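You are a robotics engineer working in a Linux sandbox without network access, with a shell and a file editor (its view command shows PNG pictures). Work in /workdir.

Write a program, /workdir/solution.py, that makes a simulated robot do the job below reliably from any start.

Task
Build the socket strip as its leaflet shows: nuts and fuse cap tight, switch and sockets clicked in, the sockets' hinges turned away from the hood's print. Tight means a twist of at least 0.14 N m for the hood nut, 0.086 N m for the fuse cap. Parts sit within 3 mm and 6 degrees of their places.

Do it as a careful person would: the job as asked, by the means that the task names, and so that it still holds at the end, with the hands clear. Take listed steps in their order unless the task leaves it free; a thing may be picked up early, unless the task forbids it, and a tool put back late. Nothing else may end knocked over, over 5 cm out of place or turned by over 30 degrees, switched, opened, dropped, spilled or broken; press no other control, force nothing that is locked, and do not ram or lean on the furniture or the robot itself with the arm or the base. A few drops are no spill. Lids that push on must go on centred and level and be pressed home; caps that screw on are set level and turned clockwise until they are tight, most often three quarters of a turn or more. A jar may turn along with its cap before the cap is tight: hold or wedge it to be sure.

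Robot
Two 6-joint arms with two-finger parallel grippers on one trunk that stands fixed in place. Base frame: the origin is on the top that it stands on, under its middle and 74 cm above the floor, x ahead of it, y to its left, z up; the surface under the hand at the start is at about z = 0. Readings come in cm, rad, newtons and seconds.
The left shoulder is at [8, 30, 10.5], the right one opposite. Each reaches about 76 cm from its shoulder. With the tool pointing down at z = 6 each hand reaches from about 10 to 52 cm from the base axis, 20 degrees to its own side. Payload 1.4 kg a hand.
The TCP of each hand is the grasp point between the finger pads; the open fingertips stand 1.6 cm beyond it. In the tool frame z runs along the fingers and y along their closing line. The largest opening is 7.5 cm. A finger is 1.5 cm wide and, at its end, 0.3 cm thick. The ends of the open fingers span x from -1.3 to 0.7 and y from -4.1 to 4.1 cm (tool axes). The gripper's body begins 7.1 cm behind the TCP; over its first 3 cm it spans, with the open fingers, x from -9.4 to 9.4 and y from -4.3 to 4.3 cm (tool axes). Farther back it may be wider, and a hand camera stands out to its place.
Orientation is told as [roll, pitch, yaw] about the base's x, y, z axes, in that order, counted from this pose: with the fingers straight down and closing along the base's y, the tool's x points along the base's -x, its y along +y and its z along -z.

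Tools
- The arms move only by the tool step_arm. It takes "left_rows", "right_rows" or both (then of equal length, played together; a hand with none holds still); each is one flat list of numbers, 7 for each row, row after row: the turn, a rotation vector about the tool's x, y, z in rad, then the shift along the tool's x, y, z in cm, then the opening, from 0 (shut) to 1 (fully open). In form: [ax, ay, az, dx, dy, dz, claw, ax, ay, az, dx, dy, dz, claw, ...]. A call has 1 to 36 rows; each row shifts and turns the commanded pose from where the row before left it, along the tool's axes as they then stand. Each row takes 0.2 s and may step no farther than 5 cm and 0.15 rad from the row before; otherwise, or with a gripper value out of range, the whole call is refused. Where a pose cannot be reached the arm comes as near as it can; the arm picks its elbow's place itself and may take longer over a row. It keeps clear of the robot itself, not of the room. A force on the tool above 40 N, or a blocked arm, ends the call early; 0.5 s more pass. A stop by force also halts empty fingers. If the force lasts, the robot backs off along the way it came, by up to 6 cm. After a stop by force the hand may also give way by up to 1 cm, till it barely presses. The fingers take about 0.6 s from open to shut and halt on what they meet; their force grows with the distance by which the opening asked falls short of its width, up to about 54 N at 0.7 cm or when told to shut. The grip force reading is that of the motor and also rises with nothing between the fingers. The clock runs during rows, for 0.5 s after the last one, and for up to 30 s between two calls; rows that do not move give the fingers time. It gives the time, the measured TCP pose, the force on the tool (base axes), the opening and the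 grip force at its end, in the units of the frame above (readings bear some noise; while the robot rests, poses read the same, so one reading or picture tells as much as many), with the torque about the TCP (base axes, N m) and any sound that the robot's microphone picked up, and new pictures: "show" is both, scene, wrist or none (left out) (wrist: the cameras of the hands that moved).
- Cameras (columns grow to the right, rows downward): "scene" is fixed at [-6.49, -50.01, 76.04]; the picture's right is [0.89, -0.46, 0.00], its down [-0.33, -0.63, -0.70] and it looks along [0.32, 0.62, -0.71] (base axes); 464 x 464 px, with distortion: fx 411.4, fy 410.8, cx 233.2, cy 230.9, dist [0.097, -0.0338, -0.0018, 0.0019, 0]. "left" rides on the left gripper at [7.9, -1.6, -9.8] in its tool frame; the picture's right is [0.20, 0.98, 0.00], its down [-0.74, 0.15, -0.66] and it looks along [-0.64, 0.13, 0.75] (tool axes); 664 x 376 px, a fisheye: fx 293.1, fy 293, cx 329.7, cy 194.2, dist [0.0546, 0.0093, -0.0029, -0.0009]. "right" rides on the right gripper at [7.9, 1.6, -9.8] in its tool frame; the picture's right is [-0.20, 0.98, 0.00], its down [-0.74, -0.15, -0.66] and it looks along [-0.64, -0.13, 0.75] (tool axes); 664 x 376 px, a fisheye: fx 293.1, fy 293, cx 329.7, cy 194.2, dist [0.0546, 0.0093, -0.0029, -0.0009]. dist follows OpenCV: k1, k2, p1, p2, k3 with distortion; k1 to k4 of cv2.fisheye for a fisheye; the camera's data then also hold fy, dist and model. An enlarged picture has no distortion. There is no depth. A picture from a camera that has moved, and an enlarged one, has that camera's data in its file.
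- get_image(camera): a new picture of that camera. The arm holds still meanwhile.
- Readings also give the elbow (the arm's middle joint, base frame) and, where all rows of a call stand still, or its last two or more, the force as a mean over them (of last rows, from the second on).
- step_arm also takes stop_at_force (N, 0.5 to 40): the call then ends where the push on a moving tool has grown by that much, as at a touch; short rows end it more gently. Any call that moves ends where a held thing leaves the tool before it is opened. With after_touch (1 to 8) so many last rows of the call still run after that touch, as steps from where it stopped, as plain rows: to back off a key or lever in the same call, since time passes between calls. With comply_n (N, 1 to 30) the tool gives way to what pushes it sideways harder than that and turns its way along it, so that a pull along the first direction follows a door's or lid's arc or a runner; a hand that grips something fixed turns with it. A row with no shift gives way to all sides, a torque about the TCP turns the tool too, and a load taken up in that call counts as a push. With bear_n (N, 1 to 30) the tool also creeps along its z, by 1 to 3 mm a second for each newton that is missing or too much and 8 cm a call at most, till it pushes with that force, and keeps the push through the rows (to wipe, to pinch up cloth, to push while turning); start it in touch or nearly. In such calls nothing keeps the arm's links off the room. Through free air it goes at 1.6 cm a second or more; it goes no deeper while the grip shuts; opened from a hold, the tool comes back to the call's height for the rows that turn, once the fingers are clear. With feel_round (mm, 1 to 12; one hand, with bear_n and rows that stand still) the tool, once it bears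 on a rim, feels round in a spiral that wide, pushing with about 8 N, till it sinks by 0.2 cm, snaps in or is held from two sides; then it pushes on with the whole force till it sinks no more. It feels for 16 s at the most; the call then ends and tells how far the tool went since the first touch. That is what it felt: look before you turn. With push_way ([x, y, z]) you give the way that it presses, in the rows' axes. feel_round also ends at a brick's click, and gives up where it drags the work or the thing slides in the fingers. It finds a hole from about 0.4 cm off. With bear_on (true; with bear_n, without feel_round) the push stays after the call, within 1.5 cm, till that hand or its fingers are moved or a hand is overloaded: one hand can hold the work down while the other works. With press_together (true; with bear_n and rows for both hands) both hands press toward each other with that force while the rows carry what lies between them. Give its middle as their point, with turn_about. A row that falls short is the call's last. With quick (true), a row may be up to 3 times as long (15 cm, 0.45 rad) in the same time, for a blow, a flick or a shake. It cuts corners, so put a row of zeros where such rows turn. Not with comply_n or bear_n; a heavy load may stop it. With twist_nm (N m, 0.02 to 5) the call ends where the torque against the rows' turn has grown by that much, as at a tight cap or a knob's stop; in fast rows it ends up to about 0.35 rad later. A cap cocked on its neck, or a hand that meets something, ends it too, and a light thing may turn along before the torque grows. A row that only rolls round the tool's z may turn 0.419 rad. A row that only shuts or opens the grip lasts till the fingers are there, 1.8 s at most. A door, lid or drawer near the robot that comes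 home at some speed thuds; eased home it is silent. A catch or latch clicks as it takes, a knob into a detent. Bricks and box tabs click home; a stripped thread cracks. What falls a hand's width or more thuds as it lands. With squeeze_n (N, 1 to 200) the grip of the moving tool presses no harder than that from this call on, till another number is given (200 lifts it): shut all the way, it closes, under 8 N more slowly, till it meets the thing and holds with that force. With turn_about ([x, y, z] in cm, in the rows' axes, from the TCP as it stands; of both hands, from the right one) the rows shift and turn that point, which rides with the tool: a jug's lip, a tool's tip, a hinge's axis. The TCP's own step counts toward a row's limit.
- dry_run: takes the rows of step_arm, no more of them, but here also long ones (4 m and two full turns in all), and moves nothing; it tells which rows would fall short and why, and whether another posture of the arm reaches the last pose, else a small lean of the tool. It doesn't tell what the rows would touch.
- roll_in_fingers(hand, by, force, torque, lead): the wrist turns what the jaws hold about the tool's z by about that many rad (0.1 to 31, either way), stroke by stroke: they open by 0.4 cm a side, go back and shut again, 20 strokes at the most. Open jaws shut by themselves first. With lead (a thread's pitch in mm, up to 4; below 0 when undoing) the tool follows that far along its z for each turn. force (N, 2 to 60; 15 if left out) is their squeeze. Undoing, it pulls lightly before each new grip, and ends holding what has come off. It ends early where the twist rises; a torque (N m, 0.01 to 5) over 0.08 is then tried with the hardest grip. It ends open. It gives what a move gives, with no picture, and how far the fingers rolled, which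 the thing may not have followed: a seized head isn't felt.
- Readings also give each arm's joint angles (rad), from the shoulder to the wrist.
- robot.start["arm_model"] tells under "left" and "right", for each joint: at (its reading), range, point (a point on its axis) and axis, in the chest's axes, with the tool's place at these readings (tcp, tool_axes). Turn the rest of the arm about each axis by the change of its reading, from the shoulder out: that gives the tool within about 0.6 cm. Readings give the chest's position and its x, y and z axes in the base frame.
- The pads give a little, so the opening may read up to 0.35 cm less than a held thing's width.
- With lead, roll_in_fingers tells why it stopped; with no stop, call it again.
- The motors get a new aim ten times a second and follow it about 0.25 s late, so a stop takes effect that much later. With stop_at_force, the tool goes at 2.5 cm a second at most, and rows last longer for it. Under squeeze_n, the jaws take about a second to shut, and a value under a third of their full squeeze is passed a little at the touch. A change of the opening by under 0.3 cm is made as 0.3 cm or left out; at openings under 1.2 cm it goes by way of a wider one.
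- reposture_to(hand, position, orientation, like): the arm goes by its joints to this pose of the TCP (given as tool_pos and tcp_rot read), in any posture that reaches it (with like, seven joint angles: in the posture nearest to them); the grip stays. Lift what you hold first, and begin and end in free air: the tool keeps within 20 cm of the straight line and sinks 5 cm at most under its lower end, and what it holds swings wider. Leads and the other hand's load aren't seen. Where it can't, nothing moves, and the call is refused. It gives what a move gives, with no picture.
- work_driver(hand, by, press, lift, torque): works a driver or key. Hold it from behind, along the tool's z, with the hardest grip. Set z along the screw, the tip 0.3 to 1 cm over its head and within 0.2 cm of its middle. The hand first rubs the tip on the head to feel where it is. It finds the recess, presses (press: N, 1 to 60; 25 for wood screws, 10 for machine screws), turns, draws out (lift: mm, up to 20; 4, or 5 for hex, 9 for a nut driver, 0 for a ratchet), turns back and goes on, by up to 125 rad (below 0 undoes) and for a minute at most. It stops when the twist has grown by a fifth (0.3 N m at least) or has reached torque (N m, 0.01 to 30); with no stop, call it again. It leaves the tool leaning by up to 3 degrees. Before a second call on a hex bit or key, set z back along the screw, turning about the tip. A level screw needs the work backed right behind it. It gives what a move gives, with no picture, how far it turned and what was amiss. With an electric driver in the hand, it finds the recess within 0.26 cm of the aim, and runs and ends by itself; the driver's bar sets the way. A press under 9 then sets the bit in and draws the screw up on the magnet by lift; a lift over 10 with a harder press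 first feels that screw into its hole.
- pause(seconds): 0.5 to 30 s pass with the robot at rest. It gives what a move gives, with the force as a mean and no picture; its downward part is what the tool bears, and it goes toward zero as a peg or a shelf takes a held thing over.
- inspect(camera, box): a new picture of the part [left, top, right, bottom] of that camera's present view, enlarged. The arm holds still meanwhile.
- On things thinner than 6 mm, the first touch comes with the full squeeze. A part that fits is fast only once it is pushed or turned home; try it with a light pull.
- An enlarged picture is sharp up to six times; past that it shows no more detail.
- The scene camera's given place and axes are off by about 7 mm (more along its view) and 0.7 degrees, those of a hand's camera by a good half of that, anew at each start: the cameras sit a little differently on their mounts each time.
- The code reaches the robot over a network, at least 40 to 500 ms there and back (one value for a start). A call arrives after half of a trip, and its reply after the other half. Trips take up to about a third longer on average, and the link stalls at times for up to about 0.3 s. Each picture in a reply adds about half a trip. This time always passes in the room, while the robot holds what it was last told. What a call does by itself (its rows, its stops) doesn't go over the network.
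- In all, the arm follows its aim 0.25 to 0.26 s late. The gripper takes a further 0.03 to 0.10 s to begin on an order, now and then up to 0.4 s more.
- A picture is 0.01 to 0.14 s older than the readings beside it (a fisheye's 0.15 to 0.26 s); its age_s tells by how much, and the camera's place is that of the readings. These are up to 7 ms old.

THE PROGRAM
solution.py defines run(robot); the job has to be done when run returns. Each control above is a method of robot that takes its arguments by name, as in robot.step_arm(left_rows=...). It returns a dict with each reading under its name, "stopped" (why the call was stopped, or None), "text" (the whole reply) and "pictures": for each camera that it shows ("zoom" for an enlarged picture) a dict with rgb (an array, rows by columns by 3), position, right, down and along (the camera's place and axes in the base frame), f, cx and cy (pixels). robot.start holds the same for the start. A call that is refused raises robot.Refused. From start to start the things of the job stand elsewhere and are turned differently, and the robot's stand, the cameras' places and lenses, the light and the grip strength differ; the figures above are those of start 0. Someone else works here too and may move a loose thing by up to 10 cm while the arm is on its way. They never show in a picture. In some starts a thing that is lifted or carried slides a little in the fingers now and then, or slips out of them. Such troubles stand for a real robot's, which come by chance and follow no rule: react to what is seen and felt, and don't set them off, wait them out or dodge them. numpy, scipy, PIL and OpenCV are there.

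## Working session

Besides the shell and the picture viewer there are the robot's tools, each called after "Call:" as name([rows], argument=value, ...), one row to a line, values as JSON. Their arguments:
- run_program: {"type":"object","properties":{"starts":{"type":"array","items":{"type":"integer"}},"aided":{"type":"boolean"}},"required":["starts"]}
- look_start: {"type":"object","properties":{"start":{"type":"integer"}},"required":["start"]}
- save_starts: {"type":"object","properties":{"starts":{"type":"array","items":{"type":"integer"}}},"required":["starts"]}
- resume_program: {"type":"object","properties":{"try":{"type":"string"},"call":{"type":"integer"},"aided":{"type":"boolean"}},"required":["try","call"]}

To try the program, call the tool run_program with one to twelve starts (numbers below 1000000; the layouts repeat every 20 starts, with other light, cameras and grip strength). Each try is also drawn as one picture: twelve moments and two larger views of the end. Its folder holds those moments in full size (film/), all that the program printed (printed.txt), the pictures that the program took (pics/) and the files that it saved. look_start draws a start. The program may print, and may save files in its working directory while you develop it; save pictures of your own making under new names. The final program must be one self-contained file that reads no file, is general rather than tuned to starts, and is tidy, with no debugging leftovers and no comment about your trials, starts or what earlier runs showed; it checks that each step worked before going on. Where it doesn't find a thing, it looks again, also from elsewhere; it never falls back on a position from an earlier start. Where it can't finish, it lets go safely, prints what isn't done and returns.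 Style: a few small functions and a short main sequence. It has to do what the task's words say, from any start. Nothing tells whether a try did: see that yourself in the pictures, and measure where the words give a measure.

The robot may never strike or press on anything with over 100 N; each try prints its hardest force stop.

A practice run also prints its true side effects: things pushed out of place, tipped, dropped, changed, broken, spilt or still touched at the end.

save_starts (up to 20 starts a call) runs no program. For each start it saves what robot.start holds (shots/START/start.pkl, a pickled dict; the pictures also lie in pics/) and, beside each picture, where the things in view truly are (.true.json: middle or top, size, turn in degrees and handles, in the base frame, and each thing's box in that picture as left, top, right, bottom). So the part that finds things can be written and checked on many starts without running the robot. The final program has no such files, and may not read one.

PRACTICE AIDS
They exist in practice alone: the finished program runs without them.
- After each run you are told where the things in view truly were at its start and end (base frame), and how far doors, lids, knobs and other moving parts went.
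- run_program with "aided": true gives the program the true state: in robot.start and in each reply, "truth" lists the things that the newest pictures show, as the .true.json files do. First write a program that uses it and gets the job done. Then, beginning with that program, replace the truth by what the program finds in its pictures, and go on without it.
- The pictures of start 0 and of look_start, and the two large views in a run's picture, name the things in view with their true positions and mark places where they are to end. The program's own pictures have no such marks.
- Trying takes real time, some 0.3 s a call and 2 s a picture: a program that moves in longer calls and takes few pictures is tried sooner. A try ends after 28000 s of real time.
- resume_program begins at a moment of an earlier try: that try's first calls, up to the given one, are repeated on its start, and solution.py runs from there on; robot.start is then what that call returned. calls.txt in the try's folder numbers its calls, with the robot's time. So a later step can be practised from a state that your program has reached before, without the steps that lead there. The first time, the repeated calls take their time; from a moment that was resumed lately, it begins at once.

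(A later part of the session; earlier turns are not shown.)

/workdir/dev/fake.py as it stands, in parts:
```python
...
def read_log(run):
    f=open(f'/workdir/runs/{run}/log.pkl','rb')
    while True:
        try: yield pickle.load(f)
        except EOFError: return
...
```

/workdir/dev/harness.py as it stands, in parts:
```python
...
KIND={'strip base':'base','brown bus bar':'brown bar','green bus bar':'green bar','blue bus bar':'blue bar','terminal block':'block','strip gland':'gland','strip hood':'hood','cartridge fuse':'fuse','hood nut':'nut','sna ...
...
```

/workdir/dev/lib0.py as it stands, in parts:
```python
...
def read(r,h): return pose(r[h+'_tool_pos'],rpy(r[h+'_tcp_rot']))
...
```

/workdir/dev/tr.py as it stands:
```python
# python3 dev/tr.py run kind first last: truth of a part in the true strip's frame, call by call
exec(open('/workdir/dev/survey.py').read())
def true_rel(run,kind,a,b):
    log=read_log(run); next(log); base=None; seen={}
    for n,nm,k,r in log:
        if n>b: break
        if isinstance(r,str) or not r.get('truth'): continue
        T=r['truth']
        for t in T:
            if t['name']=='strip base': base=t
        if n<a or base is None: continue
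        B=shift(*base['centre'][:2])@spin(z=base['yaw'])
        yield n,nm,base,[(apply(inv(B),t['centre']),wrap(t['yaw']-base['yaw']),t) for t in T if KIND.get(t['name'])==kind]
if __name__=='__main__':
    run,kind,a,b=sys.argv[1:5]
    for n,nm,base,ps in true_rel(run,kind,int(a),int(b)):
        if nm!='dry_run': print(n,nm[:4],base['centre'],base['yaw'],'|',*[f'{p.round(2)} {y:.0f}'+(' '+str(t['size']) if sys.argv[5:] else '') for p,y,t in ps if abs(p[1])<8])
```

View /tmp/a.png

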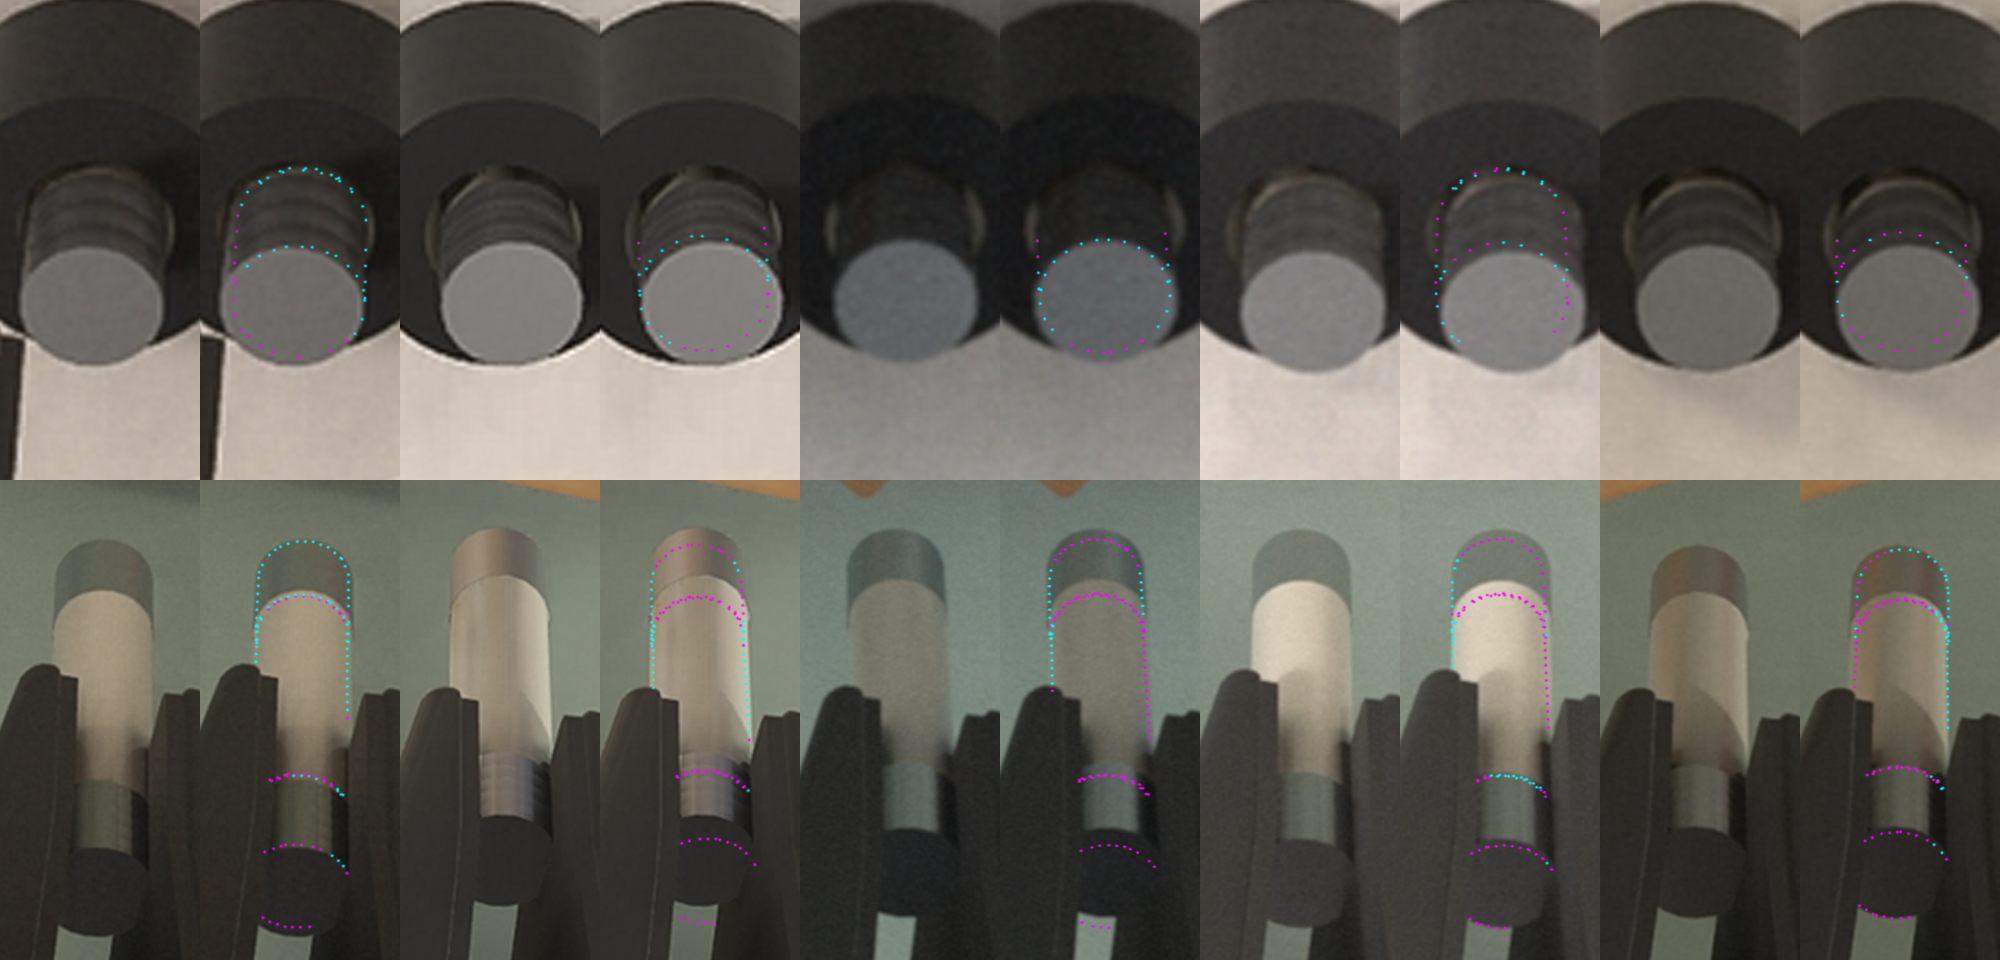

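```bash
cd /workdir; export OMP_NUM_THREADS=1; cat > /tmp/x.py <<'E'
exec(open('/workdir/dev/tr.py').read().split("if __name__")[0])
run,a,b,h=sys.argv[1],int(sys.argv[2]),int(sys.argv[3]),sys.argv[4]
log=read_log(run); next(log)
for n,nm,k,r in log:
    if n>b: break
    if n<a or nm in('inspect','dry_run'): continue
    T=r.get('truth') or []; base=[t for t in T if t['name']=='strip base']; nuts=[t for t in T if KIND.get(t['name'])==sys.argv[5] and t['centre'][2]>3]
    print(n,nm[:3],len(k.get(h+'_rows',[]))//7,'S' if r['stopped'] else ' ',r[h+'_tool_pos'],np.degrees(r[h+'_tcp_rot']).round(),'F',r[h+'_ft_force'],'T',r[h+'_ft_torque'],'w',r[h+'_gripper_width'],*[(t['centre'][:2],t['yaw']) for t in base],*[(t['centre'],t['yaw']) for t in nuts[-1:]])
E
python3 /tmp/x.py 038_start205 378 426 right nut | tr -d ',' | tr -s ' '
```

```text
379 ste 11 [29.29 1.64 6.27] [ -4. -1. 171.] F [1.0 2.9 1.1] T [-0.06 0.04 -0.03] w 3.32 ([31.5 14.2] -95.0) ([32.6 27.2 4.7] 93.0)
380 ste 1 [29.27 1.65 6.28] [ -4. -1. 171.] F [2.6 2.2 0.4] T [-0.1 0.0 -0.01] w 2.08 ([31.5 14.2] -95.0) ([32.6 27.2 4.7] 93.0)
381 ste 3 [28.89 1.54 5.78] [ -4. -2. 171.] F [0.5 2.3 20.5] T [-0.39 0.17 0.01] w 2.08 ([31.5 14.2] -95.0) ([32.6 27.1 4.7] 93.0)
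382 ste 31 S [29.38 1.87 6.1] [ -3. -3. 136.] F [1.8 4.1 4.2] T [0.04 0.03 -0.11] w 2.08 ([31.6 14.2] -95.0) ([32.6 27.2 4.7] 93.0)
383 rep 0 [29.46 1.82 6.11] [ -3. -3. 136.] F [1.5 1.3 0.0] T [0.07 0.01 -0.03] w 2.08 ([31.6 14.2] -95.0) ([32.6 27.2 4.7] 93.0)
384 ste 1 [29.42 1.86 6.1] [ -3. -3. 136.] F [-1.6 0.1 0.7] T [0.02 -0.02 -0.01] w 2.08 ([31.6 14.2] -95.0) ([32.6 27.2 4.7] 93.0)
385 ste 1 [29.44 1.85 6.11] [ -3. -3. 136.] F [0.1 0.3 0.6] T [-0.02 0.02 -0.02] w 3.38 ([31.6 14.2] -95.0) ([32.6 27.2 4.7] 93.0)
387 ste 12 [29.57 1.74 6.31] [ -4. -1. 171.] F [1.8 2.1 0.9] T [-0.02 0.03 0.0] w 3.38 ([31.5 14.2] -95.0) ([32.6 27.2 4.7] 93.0)
388 ste 1 [29.59 1.69 6.31] [ -4. -1. 171.] F [0.8 2.5 1.5] T [-0.06 0.02 0.02] w 2.08 ([31.6 14.3] -95.0) ([32.6 27.2 4.7] 93.0)
389 ste 3 [29.23 1.64 5.9] [ -4. -2. 171.] F [0.4 2.1 20.3] T [-0.35 0.07 0.01] w 2.08 ([31.6 14.3] -95.0) ([32.6 27.2 4.7] 93.0)
390 ste 31 S [29.72 1.21 6.26] [ 3. 2. -35.] F [-3.8 -3.1 -0.8] T [0.01 0.02 -0.08] w 2.08 ([31.3 14.2] -94.0) ([32.2 27.2 4.7] 93.0)
391 rep 0 [29.71 1.27 6.3] [ 3. 2. -35.] F [0.7 0.7 0.1] T [-0.03 0.01 -0.02] w 2.08 ([31.3 14.2] -94.0) ([32.2 27.2 4.7] 93.0)
392 ste 1 [29.71 1.27 6.29] [ 3. 2. -35.] F [-0.4 0.2 0.5] T [0.01 0.0 0.02] w 2.08 ([31.3 14.2] -94.0) ([32.2 27.2 4.7] 93.0)
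393 ste 1 [29.62 1.17 6.31] [ 3. 2. -35.] F [-0.2 -0.9 1.1] T [0.0 -0.08 0.0] w 3.38 ([31.4 14.5] -94.0) ([32.3 27.5 4.7] 94.0)
395 ste 33 [29.46 1.92 6.27] [ -5. -1. 171.] F [0.0 1.2 0.9] T [-0.02 0.05 -0.08] w 3.38 ([31.7 13.9] -92.0) ([32.2 26.9 4.7] 95.0)
396 ste 1 [29.4 1.79 6.27] [ -4. -1. 171.] F [-0.4 1.1 0.3] T [-0.1 0.06 -0.04] w 1.74 ([31.8 14.3] -92.0) ([32.3 27.3 4.7] 95.0)
397 ste 3 [29.06 1.78 5.86] [ -4. -2. 171.] F [-1.4 -0.6 20.2] T [-0.22 -0.13 -0.05] w 1.74 ([31.8 14.3] -92.0) ([32.3 27.3 4.7] 95.0)
398 ste 31 S [29.7 2.09 6.17] [ -4. -1. 154.] F [3.5 5.4 4.0] T [-0.01 0.14 -0.19] w 1.71 ([33.2 14.1] -97.0) ([34.7 27.0 4.7] 91.0)
399 rep 0 [29.76 2.01 6.19] [ -4. -1. 154.] F [0.2 -0.7 -0.2] T [0.05 0.03 -0.04] w 1.71 ([33.2 14.1] -97.0) ([34.7 27.0 4.7] 91.0)
400 ste 1 [29.74 2.03 6.19] [ -4. -1. 153.] F [-0.3 0.6 -0.1] T [0.0 0.07 0.0] w 1.71 ([33.2 14.1] -97.0) ([34.7 27.0 4.7] 91.0)
401 ste 1 [29.82 2.16 6.21] [ -4. -1. 153.] F [0.3 0.1 0.7] T [0.0 0.02 -0.02] w 3.32 ([33.2 13.9] -97.0) ([34.7 26.8 4.7] 91.0)
403 ste 14 [30.76 1.44 6.4] [ -1. -4. 101.] F [-1.5 -0.5 -0.8] T [0.04 -0.05 -0.01] w 3.32 ([33.2 13.9] -97.0) ([34.7 26.8 4.7] 91.0)
404 ste 1 [30.78 1.47 6.4] [ -1. -4. 101.] F [-0.3 1.8 -0.3] T [0.0 -0.05 -0.01] w 2.01 ([33.1 13.9] -97.0) ([34.7 26.8 4.7] 90.0)
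405 ste 3 [30.66 1.61 6.04] [ -1. -5. 101.] F [-1.9 -0.2 19.5] T [-0.22 -0.06 0.03] w 2.01 ([33.1 13.9] -97.0) ([34.7 26.8 4.7] 90.0)
406 ste 34 [31.18 1.07 6.13] [ 3. -1. 3.] F [2.4 0.9 20.4] T [0.05 0.15 0.1] w 2.01 ([33.1 13.9] -97.0) ([34.7 26.8 4.7] 90.0)
407 ste 2 [31.12 1.1 6.47] [ 3. -1. 2.] F [-0.3 -0.6 1.0] T [0.0 0.08 0.0] w 2.01 ([33.1 13.9] -97.0) ([34.7 26.8 4.7] 90.0)
408 ste 1 [31.13 1.11 6.45] [ 3. -1. 3.] F [-0.1 -0.5 1.0] T [0.04 0.06 0.02] w 3.32 ([33.1 13.9] -97.0) ([34.7 26.8 4.7] 90.0)
410 ste 27 [30.61 1.22 6.26] [ -4. -1. 161.] F [1.7 1.3 0.0] T [-0.03 -0.04 0.01] w 3.32 ([33.1 13.8] -97.0) ([34.7 26.7 4.7] 90.0)
411 ste 1 [30.63 1.25 6.25] [ -4. -1. 161.] F [2.7 3.7 1.6] T [-0.23 0.16 0.0] w 2.08 ([33.0 13.8] -97.0) ([34.6 26.7 4.7] 90.0)
412 ste 3 [30.35 1.16 5.73] [ -3. -2. 161.] F [1.0 2.8 20.4] T [-0.58 0.23 -0.08] w 2.08 ([33.0 13.8] -97.0) ([34.6 26.7 4.7] 90.0)
413 ste 30 S [30.52 0.84 6.22] [ 3. 1. -30.] F [-3.7 -2.8 -0.1] T [-0.07 0.02 -0.01] w 2.05 ([32.9 13.7] -97.0) ([34.6 26.6 4.7] 90.0)
414 rep 0 [30.54 0.88 6.27] [ 4. 2. -30.] F [0.4 0.4 0.3] T [-0.01 -0.02 0.02] w 2.05 ([32.9 13.7] -97.0) ([34.6 26.6 4.7] 90.0)
415 ste 1 [30.54 0.88 6.27] [ 4. 1. -30.] F [0.8 0.8 0.2] T [-0.03 -0.09 -0.02] w 2.05 ([32.9 13.7] -97.0) ([34.6 26.6 4.7] 90.0)
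416 ste 1 [30.53 0.88 6.33] [ 4. 1. -30.] F [1.2 -0.3 0.3] T [-0.02 0.02 -0.03] w 3.35 ([32.9 13.7] -97.0) ([34.6 26.6 4.7] 90.0)
418 ste 31 [30.39 1.18 6.23] [ -5. -1. 161.] F [-0.9 -1.7 -0.2] T [0.04 0.0 0.0] w 3.35 ([33.2 13.1] -96.0) ([34.5 26.0 4.7] 92.0)
419 ste 1 [30.35 0.99 6.23] [ -4. -1. 161.] F [-1.5 -1.4 0.2] T [-0.11 0.03 0.0] w 1.89 ([33.2 13.4] -96.0) ([34.5 26.3 4.7] 92.0)
420 ste 3 [30.03 1.07 5.81] [ -4. -2. 161.] F [-2.7 -2.0 19.9] T [-0.19 -0.09 -0.03] w 1.89 ([33.2 13.4] -96.0) ([34.5 26.3 4.7] 92.0)
421 ste 30 S [30.67 1.37 6.08] [ -4. -3. 135.] F [2.7 4.8 6.0] T [-0.08 0.04 -0.13] w 1.89 ([33.8 13.3] -97.0) ([35.5 26.2 4.7] 90.0)
422 rep 0 [30.66 1.36 6.09] [ -4. -3. 135.] F [-0.3 -0.6 0.0] T [0.04 0.02 -0.01] w 1.89 ([33.8 13.3] -97.0) ([35.5 26.2 4.7] 90.0)
423 ste 1 [30.69 1.34 6.1] [ -4. -3. 135.] F [0.1 0.3 -0.5] T [-0.02 0.05 0.0] w 1.89 ([33.8 13.3] -97.0) ([35.5 26.2 4.7] 90.0)
424 ste 1 [30.74 1.43 6.17] [ -4. -3. 135.] F [0.2 1.0 1.3] T [-0.05 -0.01 0.02] w 3.38 ([33.8 13.2] -97.0) ([35.5 26.1 4.7] 90.0)
426 ste 12 [31.24 0.76 6.21] [-1. -4. 96.] F [-0.5 -0.5 -0.4] T [0.03 0.0 -0.01] w 3.38 ([33.8 13.2] -97.0) ([35.5 26.1 4.7] 90.0)
```

```bash
cd /workdir; wc -l src/*.py
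```

```text
   48 src/a_geometry.py
   99 src/b_solids.py
  132 src/c_shapes.py
  191 src/d_vision.py
  223 src/e_arm.py
  115 src/f_parts.py
   78 src/g_top.py
  115 src/h_scene.py
  111 src/i_motion.py
  161 src/j_plan.py
  119 src/k_search.py
  108 src/l_work.py
  184 src/m_fit.py
  154 src/n_fasten.py
   59 src/o_main.py
 1897 total
```

```bash
cd /workdir; cat src/a_*.py src/e_*.py src/f_*.py
```

```text
import contextlib
import functools
import itertools
from collections import namedtuple

import cv2
import numpy as np
from scipy.spatial import ConvexHull
from scipy.spatial.transform import Rotation

# ---------------------------------------------------------------- geometry

inv = np.linalg.inv
norm = np.linalg.norm


def pose(position=(0, 0, 0), turn=(0, 0, 0)):
    """A 4 x 4 pose from a position and a rotation vector or matrix."""
    out, turn = np.eye(4), np.asarray(turn, float)
    out[:3, :3] = turn if turn.ndim == 2 else cv2.Rodrigues(turn)[0]
    out[:3, 3] = position
    return out


def shift(x=0.0, y=0.0, z=0.0):
    return pose((x, y, z))


def spin(x=0.0, y=0.0, z=0.0):
    """A turn whose rotation vector is given in degrees."""
    return pose(turn=np.radians([x, y, z]))


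def twist(frame):
    """Position and rotation vector of a pose, as six numbers."""
    return np.r_[frame[:3, 3], Rotation.from_matrix(frame[:3, :3]).as_rotvec()]


def apply(frame, points):
    return np.asarray(points, float) @ frame[:3, :3].T + frame[:3, 3]


def heading(frame):
    return np.degrees(np.arctan2(frame[1, 0], frame[0, 0]))


def wrap(degrees):
    return (degrees + 180) % 360 - 180
# ---------------------------------------------------------------- arms

JOINTS = [0, 1, 3, 4, 5, 6]
DOWN = spin(y=180)
WIDEST = 7.5
POLE = np.outer(range(0, 40, 3), (0, 0, 1))
DRAG = np.array([0.0045, 0.012, 0.0085, 0.006, 0.005, 0.005])  # rad by which friction keeps each joint behind
STIFFNESS = np.array([80, 80, 80, 10, 10, 10]) * 100  # N cm per rad


class Failure(Exception):
    """A step did not work."""


def pointing(position, yaw=0.0, tilt=0.0):
    """A tool pose with the fingers down, facing yaw, and tilted forward by tilt."""
    return shift(*position) @ spin(z=yaw) @ spin(y=-tilt) @ DOWN


class Chain:
    """The kinematics of one arm: a swivel, three joints in an upright plane, and a wrist that leans and rolls."""

    def __init__(self, start, hand):
        model, chest = start["arm_model"][hand], np.array(start["chest position"])
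        self.zero, self.points, self.axes = (np.array(model[key])[JOINTS] for key in ("at", "point", "axis"))
        self.points = self.points + chest
        self.axes /= norm(self.axes, axis=1, keepdims=True)
        self.low, self.high = np.array(model["range"])[JOINTS].T
        self.home = pose(model["tcp"] + chest, Rotation.from_matrix(np.transpose(model["tool_axes"])).as_matrix())
        self.foot = self.points[0] * [1, 1, 0]
        lean, roll = apply(inv(self.home), self.points[4:])
        self.wrist = np.r_[roll[:2], lean[2]]
        self.links = norm(np.diff([*self.points[1:4], apply(self.home, self.wrist)], axis=0), axis=1)
        self.shoulder = complex(self.points[1, 2], norm((self.points[1] - self.foot)[:2]))
        self.signs = np.sign(self.axes[range(6), [2, 1, 1, 1, 0, 2]])
        self.datum = self.zero - self.signs * self.bends(self.home)

    def posture(self, angles):
        """The tool's pose, the joints' axes and a point on each."""
        turn, offset, axes, points = np.eye(3), np.zeros(3), np.zeros((6, 3)), np.zeros((6, 3))
        for i, angle in enumerate(angles - self.zero):
            axes[i], points[i] = turn @ self.axes[i], turn @ self.points[i] + offset
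            turn = turn @ cv2.Rodrigues(self.axes[i] * angle)[0]
            offset = points[i] - turn @ self.points[i]
        return pose(offset, turn) @ self.home, axes, points

    def motion(self, angles):
        """The tool's pose and how each joint shifts and turns it."""
        frame, axes, points = self.posture(angles)
        return frame, np.vstack([np.cross(axes, frame[:3, 3] - points).T, axes.T])

    def spine(self, angles):
        """Points along the middle of the arm, from its foot to its wrist."""
        frame, _, points = self.posture(angles)
        joints = [self.foot + [0, 0, 3], *points[1:4], apply(frame, self.wrist)]
        return np.vstack([np.linspace(a, b, 9) for a, b in zip(joints, joints[1:])])

    def tool(self, angles):
        return self.posture(angles)[0]

    def bends(self, frame):
        """The angles between the links that put the tool at the frame; not numbers if it is too far."""
        x, y, z = apply(frame, self.wrist) - self.foot
        swivel = np.arctan2(y, x)
        turn = pose(turn=(0, 0, -swivel)) @ frame @ DOWN
        pitch, lean, roll = np.arctan2(turn[0, 2], turn[2, 2]), -np.arcsin(turn[1, 2]), np.arctan2(*turn[1, :2])
        upper, fore, hand = self.links
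        span = complex(z, np.hypot(x, y)) + hand * np.exp(1j * pitch) - self.shoulder
        cosine = (abs(span) ** 2 - upper ** 2 - fore ** 2) / (2 * upper * fore)
        elbow = np.arccos(cosine) if abs(cosine) < 0.98 else np.nan
        rise = np.angle(span) - np.angle(upper + fore * np.exp(1j * elbow))
        return np.array([swivel, rise, elbow, pitch - rise - elbow, lean, roll])

    def solve(self, frame):
        return self.datum + self.signs * self.bends(frame)

    def polish(self, frame, angles):
        """Bring angles that nearly give the frame right onto it."""
        now, rates = self.motion(angles)
        miss = np.r_[frame[:3, 3] - now[:3, 3], cv2.Rodrigues(frame[:3, :3] @ now[:3, :3].T)[0].ravel()]
        return angles + np.linalg.solve(rates, miss)


class Arm:
    """One arm with its camera. Its error, six joint offsets and a shift, is found by looking."""

    def __init__(self, robot, hand):
        self.robot, self.hand, self.chain = robot, hand, Chain(robot.start, hand)
        self.lens = robot.start["pictures"][hand]
        self.error, self.opening, self.load, self.grip = np.zeros(9), WIDEST, None, None
        self.partner, self.snags = None, []  # snags are the postures in which it has been blocked
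        self.note(robot.start)
        self.aim, self.command = self.read, self.tool
        axes = Rotation.from_matrix(np.transpose([self.lens[key] for key in ("right", "down", "along")]))
        self.mount = inv(self.tool) @ pose(self.lens["position"], axes.as_matrix())

    def note(self, reply):
        self.reply = reply
        turn = Rotation.from_euler("xyz", self.reading("tcp_rot")).as_matrix()
        frame = pose(self.reading("tool_pos"), turn) @ DOWN
        self.read = self.chain.polish(frame, np.array(self.reading("joint angles"))[JOINTS])

    def reading(self, name):
        return self.reply[f"{self.hand}_{name}"]

    def tool_at(self, angles):
        """Where the tool truly is at these readings."""
        return shift(*self.error[6:]) @ self.chain.tool(angles + self.error[:6])

    @property
    def tool(self):
        return self.tool_at(self.read)

    @property
    def width(self):
        return self.reading("gripper_width")

    @property
    def spine(self):
        return self.chain.spine(self.read)

    def solve(self, frame):
        """The readings at which the tool is truly at the frame."""
        frame = shift(*-self.error[6:]) @ frame
        angles = self.chain.solve(frame)
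        if np.isnan(angles).any():
            raise Failure(f"the {self.hand} arm is too short")
        return self.chain.polish(frame, angles) - self.error[:6]

    def room(self, frame):
        """By how many rad the joints stay within their limits with the tool at the frame."""
        angles = self.chain.solve(shift(*-self.error[6:]) @ frame) - self.error[:6]
        room = np.minimum(angles - self.chain.low, self.chain.high - angles).min()
        return -1.0 if np.isnan(room) else room

    def rows(self, route, pace=1.0):
        """Rows, rounded as the robot takes them, through a list of joint angles, and the pose that they command."""
        rows, begin, command = [], self.aim, self.command
        for goal in np.clip(route, self.chain.low + 0.003, self.chain.high - 0.003):
            for count in itertools.count(max(1, int(np.abs(goal - begin).max() / 0.2 / pace))):
                frames = [self.chain.tool(angles) for angles in np.linspace(begin, goal, count + 1)]
                steps = [twist(inv(a) @ b) for a, b in zip(frames, frames[1:])]
                if max(max(norm(step[:3]) / 4.8, norm(step[3:]) / 0.148) for step in steps) < pace:
                    break
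            for frame in frames[1:]:
                step = twist(inv(command) @ frame)
                way, turn = step[:3].round(2), step[3:].round(4)
                rows.append([*turn, *way, self.opening / WIDEST])
                command = command @ pose(way, turn)
            begin = goal
        return np.array(rows), command

    def allows(self, route):
        """Whether the robot can follow the route without meeting itself."""
        rows = next(rows for rows, _ in (self.rows(route, pace) for pace in (1, 2, 4)) if len(rows) <= 36)
        return "fall short" not in self.robot.dry_run(**{self.hand + "_rows": rows.ravel().tolist()})["text"]

    def reset_aim(self):
        """Tell the arm to stay where it is, so that its aim is known again."""
        self.aim, self.command = self.read, self.chain.tool(self.read)
        self.note(self.robot.reposture_to(hand=self.hand, position=self.reading("tool_pos"),
                                          orientation=self.reading("tcp_rot")))

    def play(self, route, pace=1.0, **options):
        """Follow the route; returns whether it ran to its end."""
        rows, self.command = self.rows(route, pace)
        self.aim = np.clip(route[-1], self.chain.low + 0.003, self.chain.high - 0.003)
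        for first in range(0, len(rows), 36):
            self.note(self.robot.step_arm(**{self.hand + "_rows": rows[first:first + 36].ravel().tolist()}, **options))
            if self.reply["stopped"] or "out of reach" in self.reply["text"]:
                if "blocked" in self.reply["text"] or "out of reach" in self.reply["text"]:
                    self.snags.append(self.read)
                self.reset_aim()
                return False
        return True

    def picture(self, point, radius):
        """An enlarged picture of what lies within the radius round a point."""
        seen = apply(inv(self.tool @ self.mount), point)
        lens = self.lens
        matrix = np.array([[lens["f"], 0, lens["cx"]], [0, lens["fy"], lens["cy"]], [0, 0, 1]])
        middle = cv2.fisheye.projectPoints(seen[None, None], np.zeros(3), np.zeros(3), matrix, np.array(lens["dist"]))[0]
        half = np.clip(lens["f"] * np.arctan(radius / norm(seen)), 56, 230) * np.array([1, 0.5])
        middle = np.clip(middle.ravel(), half, lens["rgb"].shape[1::-1] - half)
        reply = self.robot.inspect(camera=self.hand, box=np.r_[middle - half, middle + half].astype(int).tolist())
        return HandPicture(self, reply["pictures"]["zoom"])


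class HandPicture(Picture):
    """A picture from a hand's camera, whose place follows the arm's calibration."""

    def __init__(self, arm, data):
        super().__init__(data, None)
        self.arm, self.read, self.width = arm, arm.read, round(arm.width, 1)
        self.update()
        hidden = np.zeros(self.rgb.shape[:2], np.uint8)
        loads = [apply(arm.grip, arm.load.shape.points)] if arm.load else []
        for points in [solid.points for solid in hand_shape(self.width).solids[:5]] + loads:
            cv2.fillConvexPoly(hidden, cv2.convexHull(self.pixels(apply(self.tool, points)).astype(np.int32)), 1)
        hand = apply(arm.partner.tool, [(0, 0, -3), (-5, 0, -9), (6, 0, -9)])
        for point in [*arm.spine, *arm.partner.spine, *hand, *POLE]:
            depth = apply(inv(self.frame), point)[2]
            if depth > 10:
                cv2.circle(hidden, self.pixels(point).astype(int).tolist(), int(4.5 * self.f / depth), 1, -1)
        self.free = 1 - cv2.dilate(hidden, np.ones((15, 15)))

    def tones(self):
        """The picture's tones, balanced by the mat, which fills most of what lies below the camera."""
        pixels = np.mgrid[:self.size[0]:8, :self.size[1]:8].reshape(2, -1).T
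        rays = self.rays(pixels)
        below = (self.free[pixels[:, 1], pixels[:, 0]] > 0) & (rays[:, 2] < -0.6 * norm(rays, axis=1))
        colours = self.rgb[pixels[below, 1], pixels[below, 0]]
        off = (tones(colours) - tones(MAT))[:, :2]
        for width in (0.15, 0.08, 0.04):
            near = norm(off, axis=1) < max(width, np.percentile(norm(off, axis=1), 10))
            off -= np.median(off[near], axis=0)
        return tones(cv2.blur(self.rgb, (3, 3)) * (MAT / np.median(colours[near], axis=0)))

    def update(self):
        self.tool = self.arm.tool_at(self.read)
        self.frame = self.tool @ self.arm.mount
        self.fingers = Body(finger_shape(self.width), self.tool, blind=True)
# ---------------------------------------------------------------- the parts and where they are


class Part:
    """A part of the kit. It is at frame; seat is its place on the strip, and it looks the same each symmetry degrees."""

    def __init__(self, kind, shape, symmetry, seat=None, name=None):
        self.kind, self.name, self.shape, self.symmetry, self.seat = kind, name or kind, shape, symmetry, seat
        self.low, self.high = shape.points.min(0), shape.points.max(0)
        self.centre, self.radius = (self.low + self.high) / 2, norm(shape.points[:, :2], axis=1).max()
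        self.is_long = self.radius > 4
        self.frame, self.entered = None, False

    @property
    def body(self):
        return Body(self.shape, self.frame)

    @property
    def middle(self):
        return apply(self.frame, self.centre)

    def ends(self, frame):
        return apply(frame, [(x, 0, self.high[2] / 2) for x in (self.low[0], self.high[0])])

    def is_near(self, frame, distance, degrees):
        turn, period = heading(inv(self.frame) @ frame), self.symmetry or 1
        return norm((frame - self.frame)[:2, 3]) < distance and abs((turn + period / 2) % period - period / 2) < degrees


def kit():
    """The parts in the order in which the leaflet puts them on the base."""
    bars = [Part("bar", bar_shape(colour), 180, shift(4.2, y, 0.3), f"{name} bar") for name, (y, colour) in LANES.items()]
    return [*bars,
            Part("gland", gland_shape(), 360, shift(-15, 0, 0.3)),
            Part("block", block_shape(), 180, shift(SWITCH_X, 0, 0.3)),
            Part("hood", hood_shape(), 360, shift(z=0.3)),
            *(Part("nut", nut_shape(), 0, shift(x, 0, 4.1)) for x in STUDS),
            Part("fuse", fuse_shape(), 0, shift(TUBE, 0, 2.4)),
            Part("cap", cap_shape(), 0, shift(TUBE, 0, 4.27)),
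            Part("switch", switch_shape(), 360, shift(SWITCH_X, 0, 2.32)),
            *(Part("socket", socket_shape(), 360, shift(x, 0, 1.77)) for x in SOCKET_XS)]


def flat(frame):
    return shift(*frame[:2, 3]) @ spin(z=heading(frame))


class Calibration:
    """A Kalman filter over the arms' errors and the places of the parts that lie on the table."""

    def __init__(self, arms, parts):
        self.arms = arms
        self.rows = {arm: slice(9 * i, 9 * i + 9) for i, arm in enumerate(arms)}
        self.rows.update({part: slice(18 + 3 * i, 21 + 3 * i) for i, part in enumerate(parts)})
        self.spread = np.zeros((18 + 3 * len(parts),) * 2)
        self.last = {arm: arm.read for arm in arms}
        for arm in arms:
            # In the posture that an arm starts in, its offsets turn the tool but hardly shift it.
            causes = np.eye(9)
            causes[6:, :6] = -arm.chain.motion(arm.read)[1][:3]
            causes *= [0.01, 0.02, 0.025, 0.06, 0.03, 0.04, 0.3, 0.2, 0.25]
            self.spread[self.rows[arm], self.rows[arm]] = causes @ causes.T
        for part in parts:
            self.forget(part)

    def forget(self, part, distance=1.0, degrees=8.0):
        rows = self.rows[part]
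        self.spread[rows], self.spread[:, rows] = 0, 0
        self.spread[rows, rows] = np.diag(np.square([distance, distance, np.radians(degrees)]))

    def doubt(self, arm):
        """By how many rad an arm's hand may be turned from where it is thought to be."""
        rates = np.c_[arm.chain.motion(arm.read)[1][3:], np.zeros((3, 3))]
        return np.sqrt(np.trace(rates @ self.spread[self.rows[arm], self.rows[arm]] @ rates.T) / 2)

    def expect(self, picture, part):
        """How the part's pose as seen changes with the filter's numbers, and that pose's covariance."""
        arm = picture.arm
        own = self.rows[arm].start + np.arange(6)
        self.spread[own, own] += 0.003 ** 2 * np.minimum(norm(picture.read - self.last[arm]), 1)
        self.last[arm] = picture.read
        motion = arm.chain.motion(picture.read + arm.error[:6])[1]
        shifts = motion[:3] + np.cross(motion[3:].T, part.frame[:3, 3] - picture.tool[:3, 3]).T
        back = part.frame[:3, :3].T
        rates = np.zeros((6, len(self.spread)))
        rates[:, self.rows[arm]] = -np.block([[back @ shifts, back], [back @ motion[3:], np.zeros((3, 3))]])
        rates[[0, 1, 5], self.rows[part]] = np.eye(3)
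        length, width, _ = part.high - part.low
        ray = np.r_[apply(inv(part.frame), picture.eye) * 0.05 / width, 0, 0, 0]
        flaws = np.outer(ray, ray) + leeway(0.06, 0.2 + 3 / np.array([width, length, length]))
        return rates, rates @ self.spread @ rates.T + flaws

    def learn(self, picture, part, fit):
        rates, spread = self.expect(picture, part)
        gain = self.spread @ rates.T @ inv(spread)
        change = gain @ twist(inv(part.frame) @ fit.frame)
        self.spread -= gain @ (spread - inv(fit.info)) @ gain.T
        for thing, rows in self.rows.items():
            if thing in self.arms:
                thing.error = thing.error + change[rows]
            elif thing.frame is not None:
                thing.frame = thing.frame @ pose([*change[rows][:2], 0], [0, 0, change[rows][2]])
        picture.update()


def find_fingers(picture):
    """Correct the place of a hand's camera by where the fingers show in its picture."""
    fits = []
    for depth in np.linspace(-1.5, 1.5, 7):
        fingers = Body(picture.fingers.shape, shift(*depth * picture.frame[:3, 2]) @ picture.tool)
        frame = slide(picture, fingers, [], 1.3)
        fits.append(refine(picture, fingers._replace(frame=frame), [], frame, leeway(0.6, 0.3), (20, 12, 6, 3)))
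    if best(fits).quality > GOOD:
        picture.arm.mount = inv(best(fits).frame) @ picture.frame
    return best(fits).quality > GOOD
```

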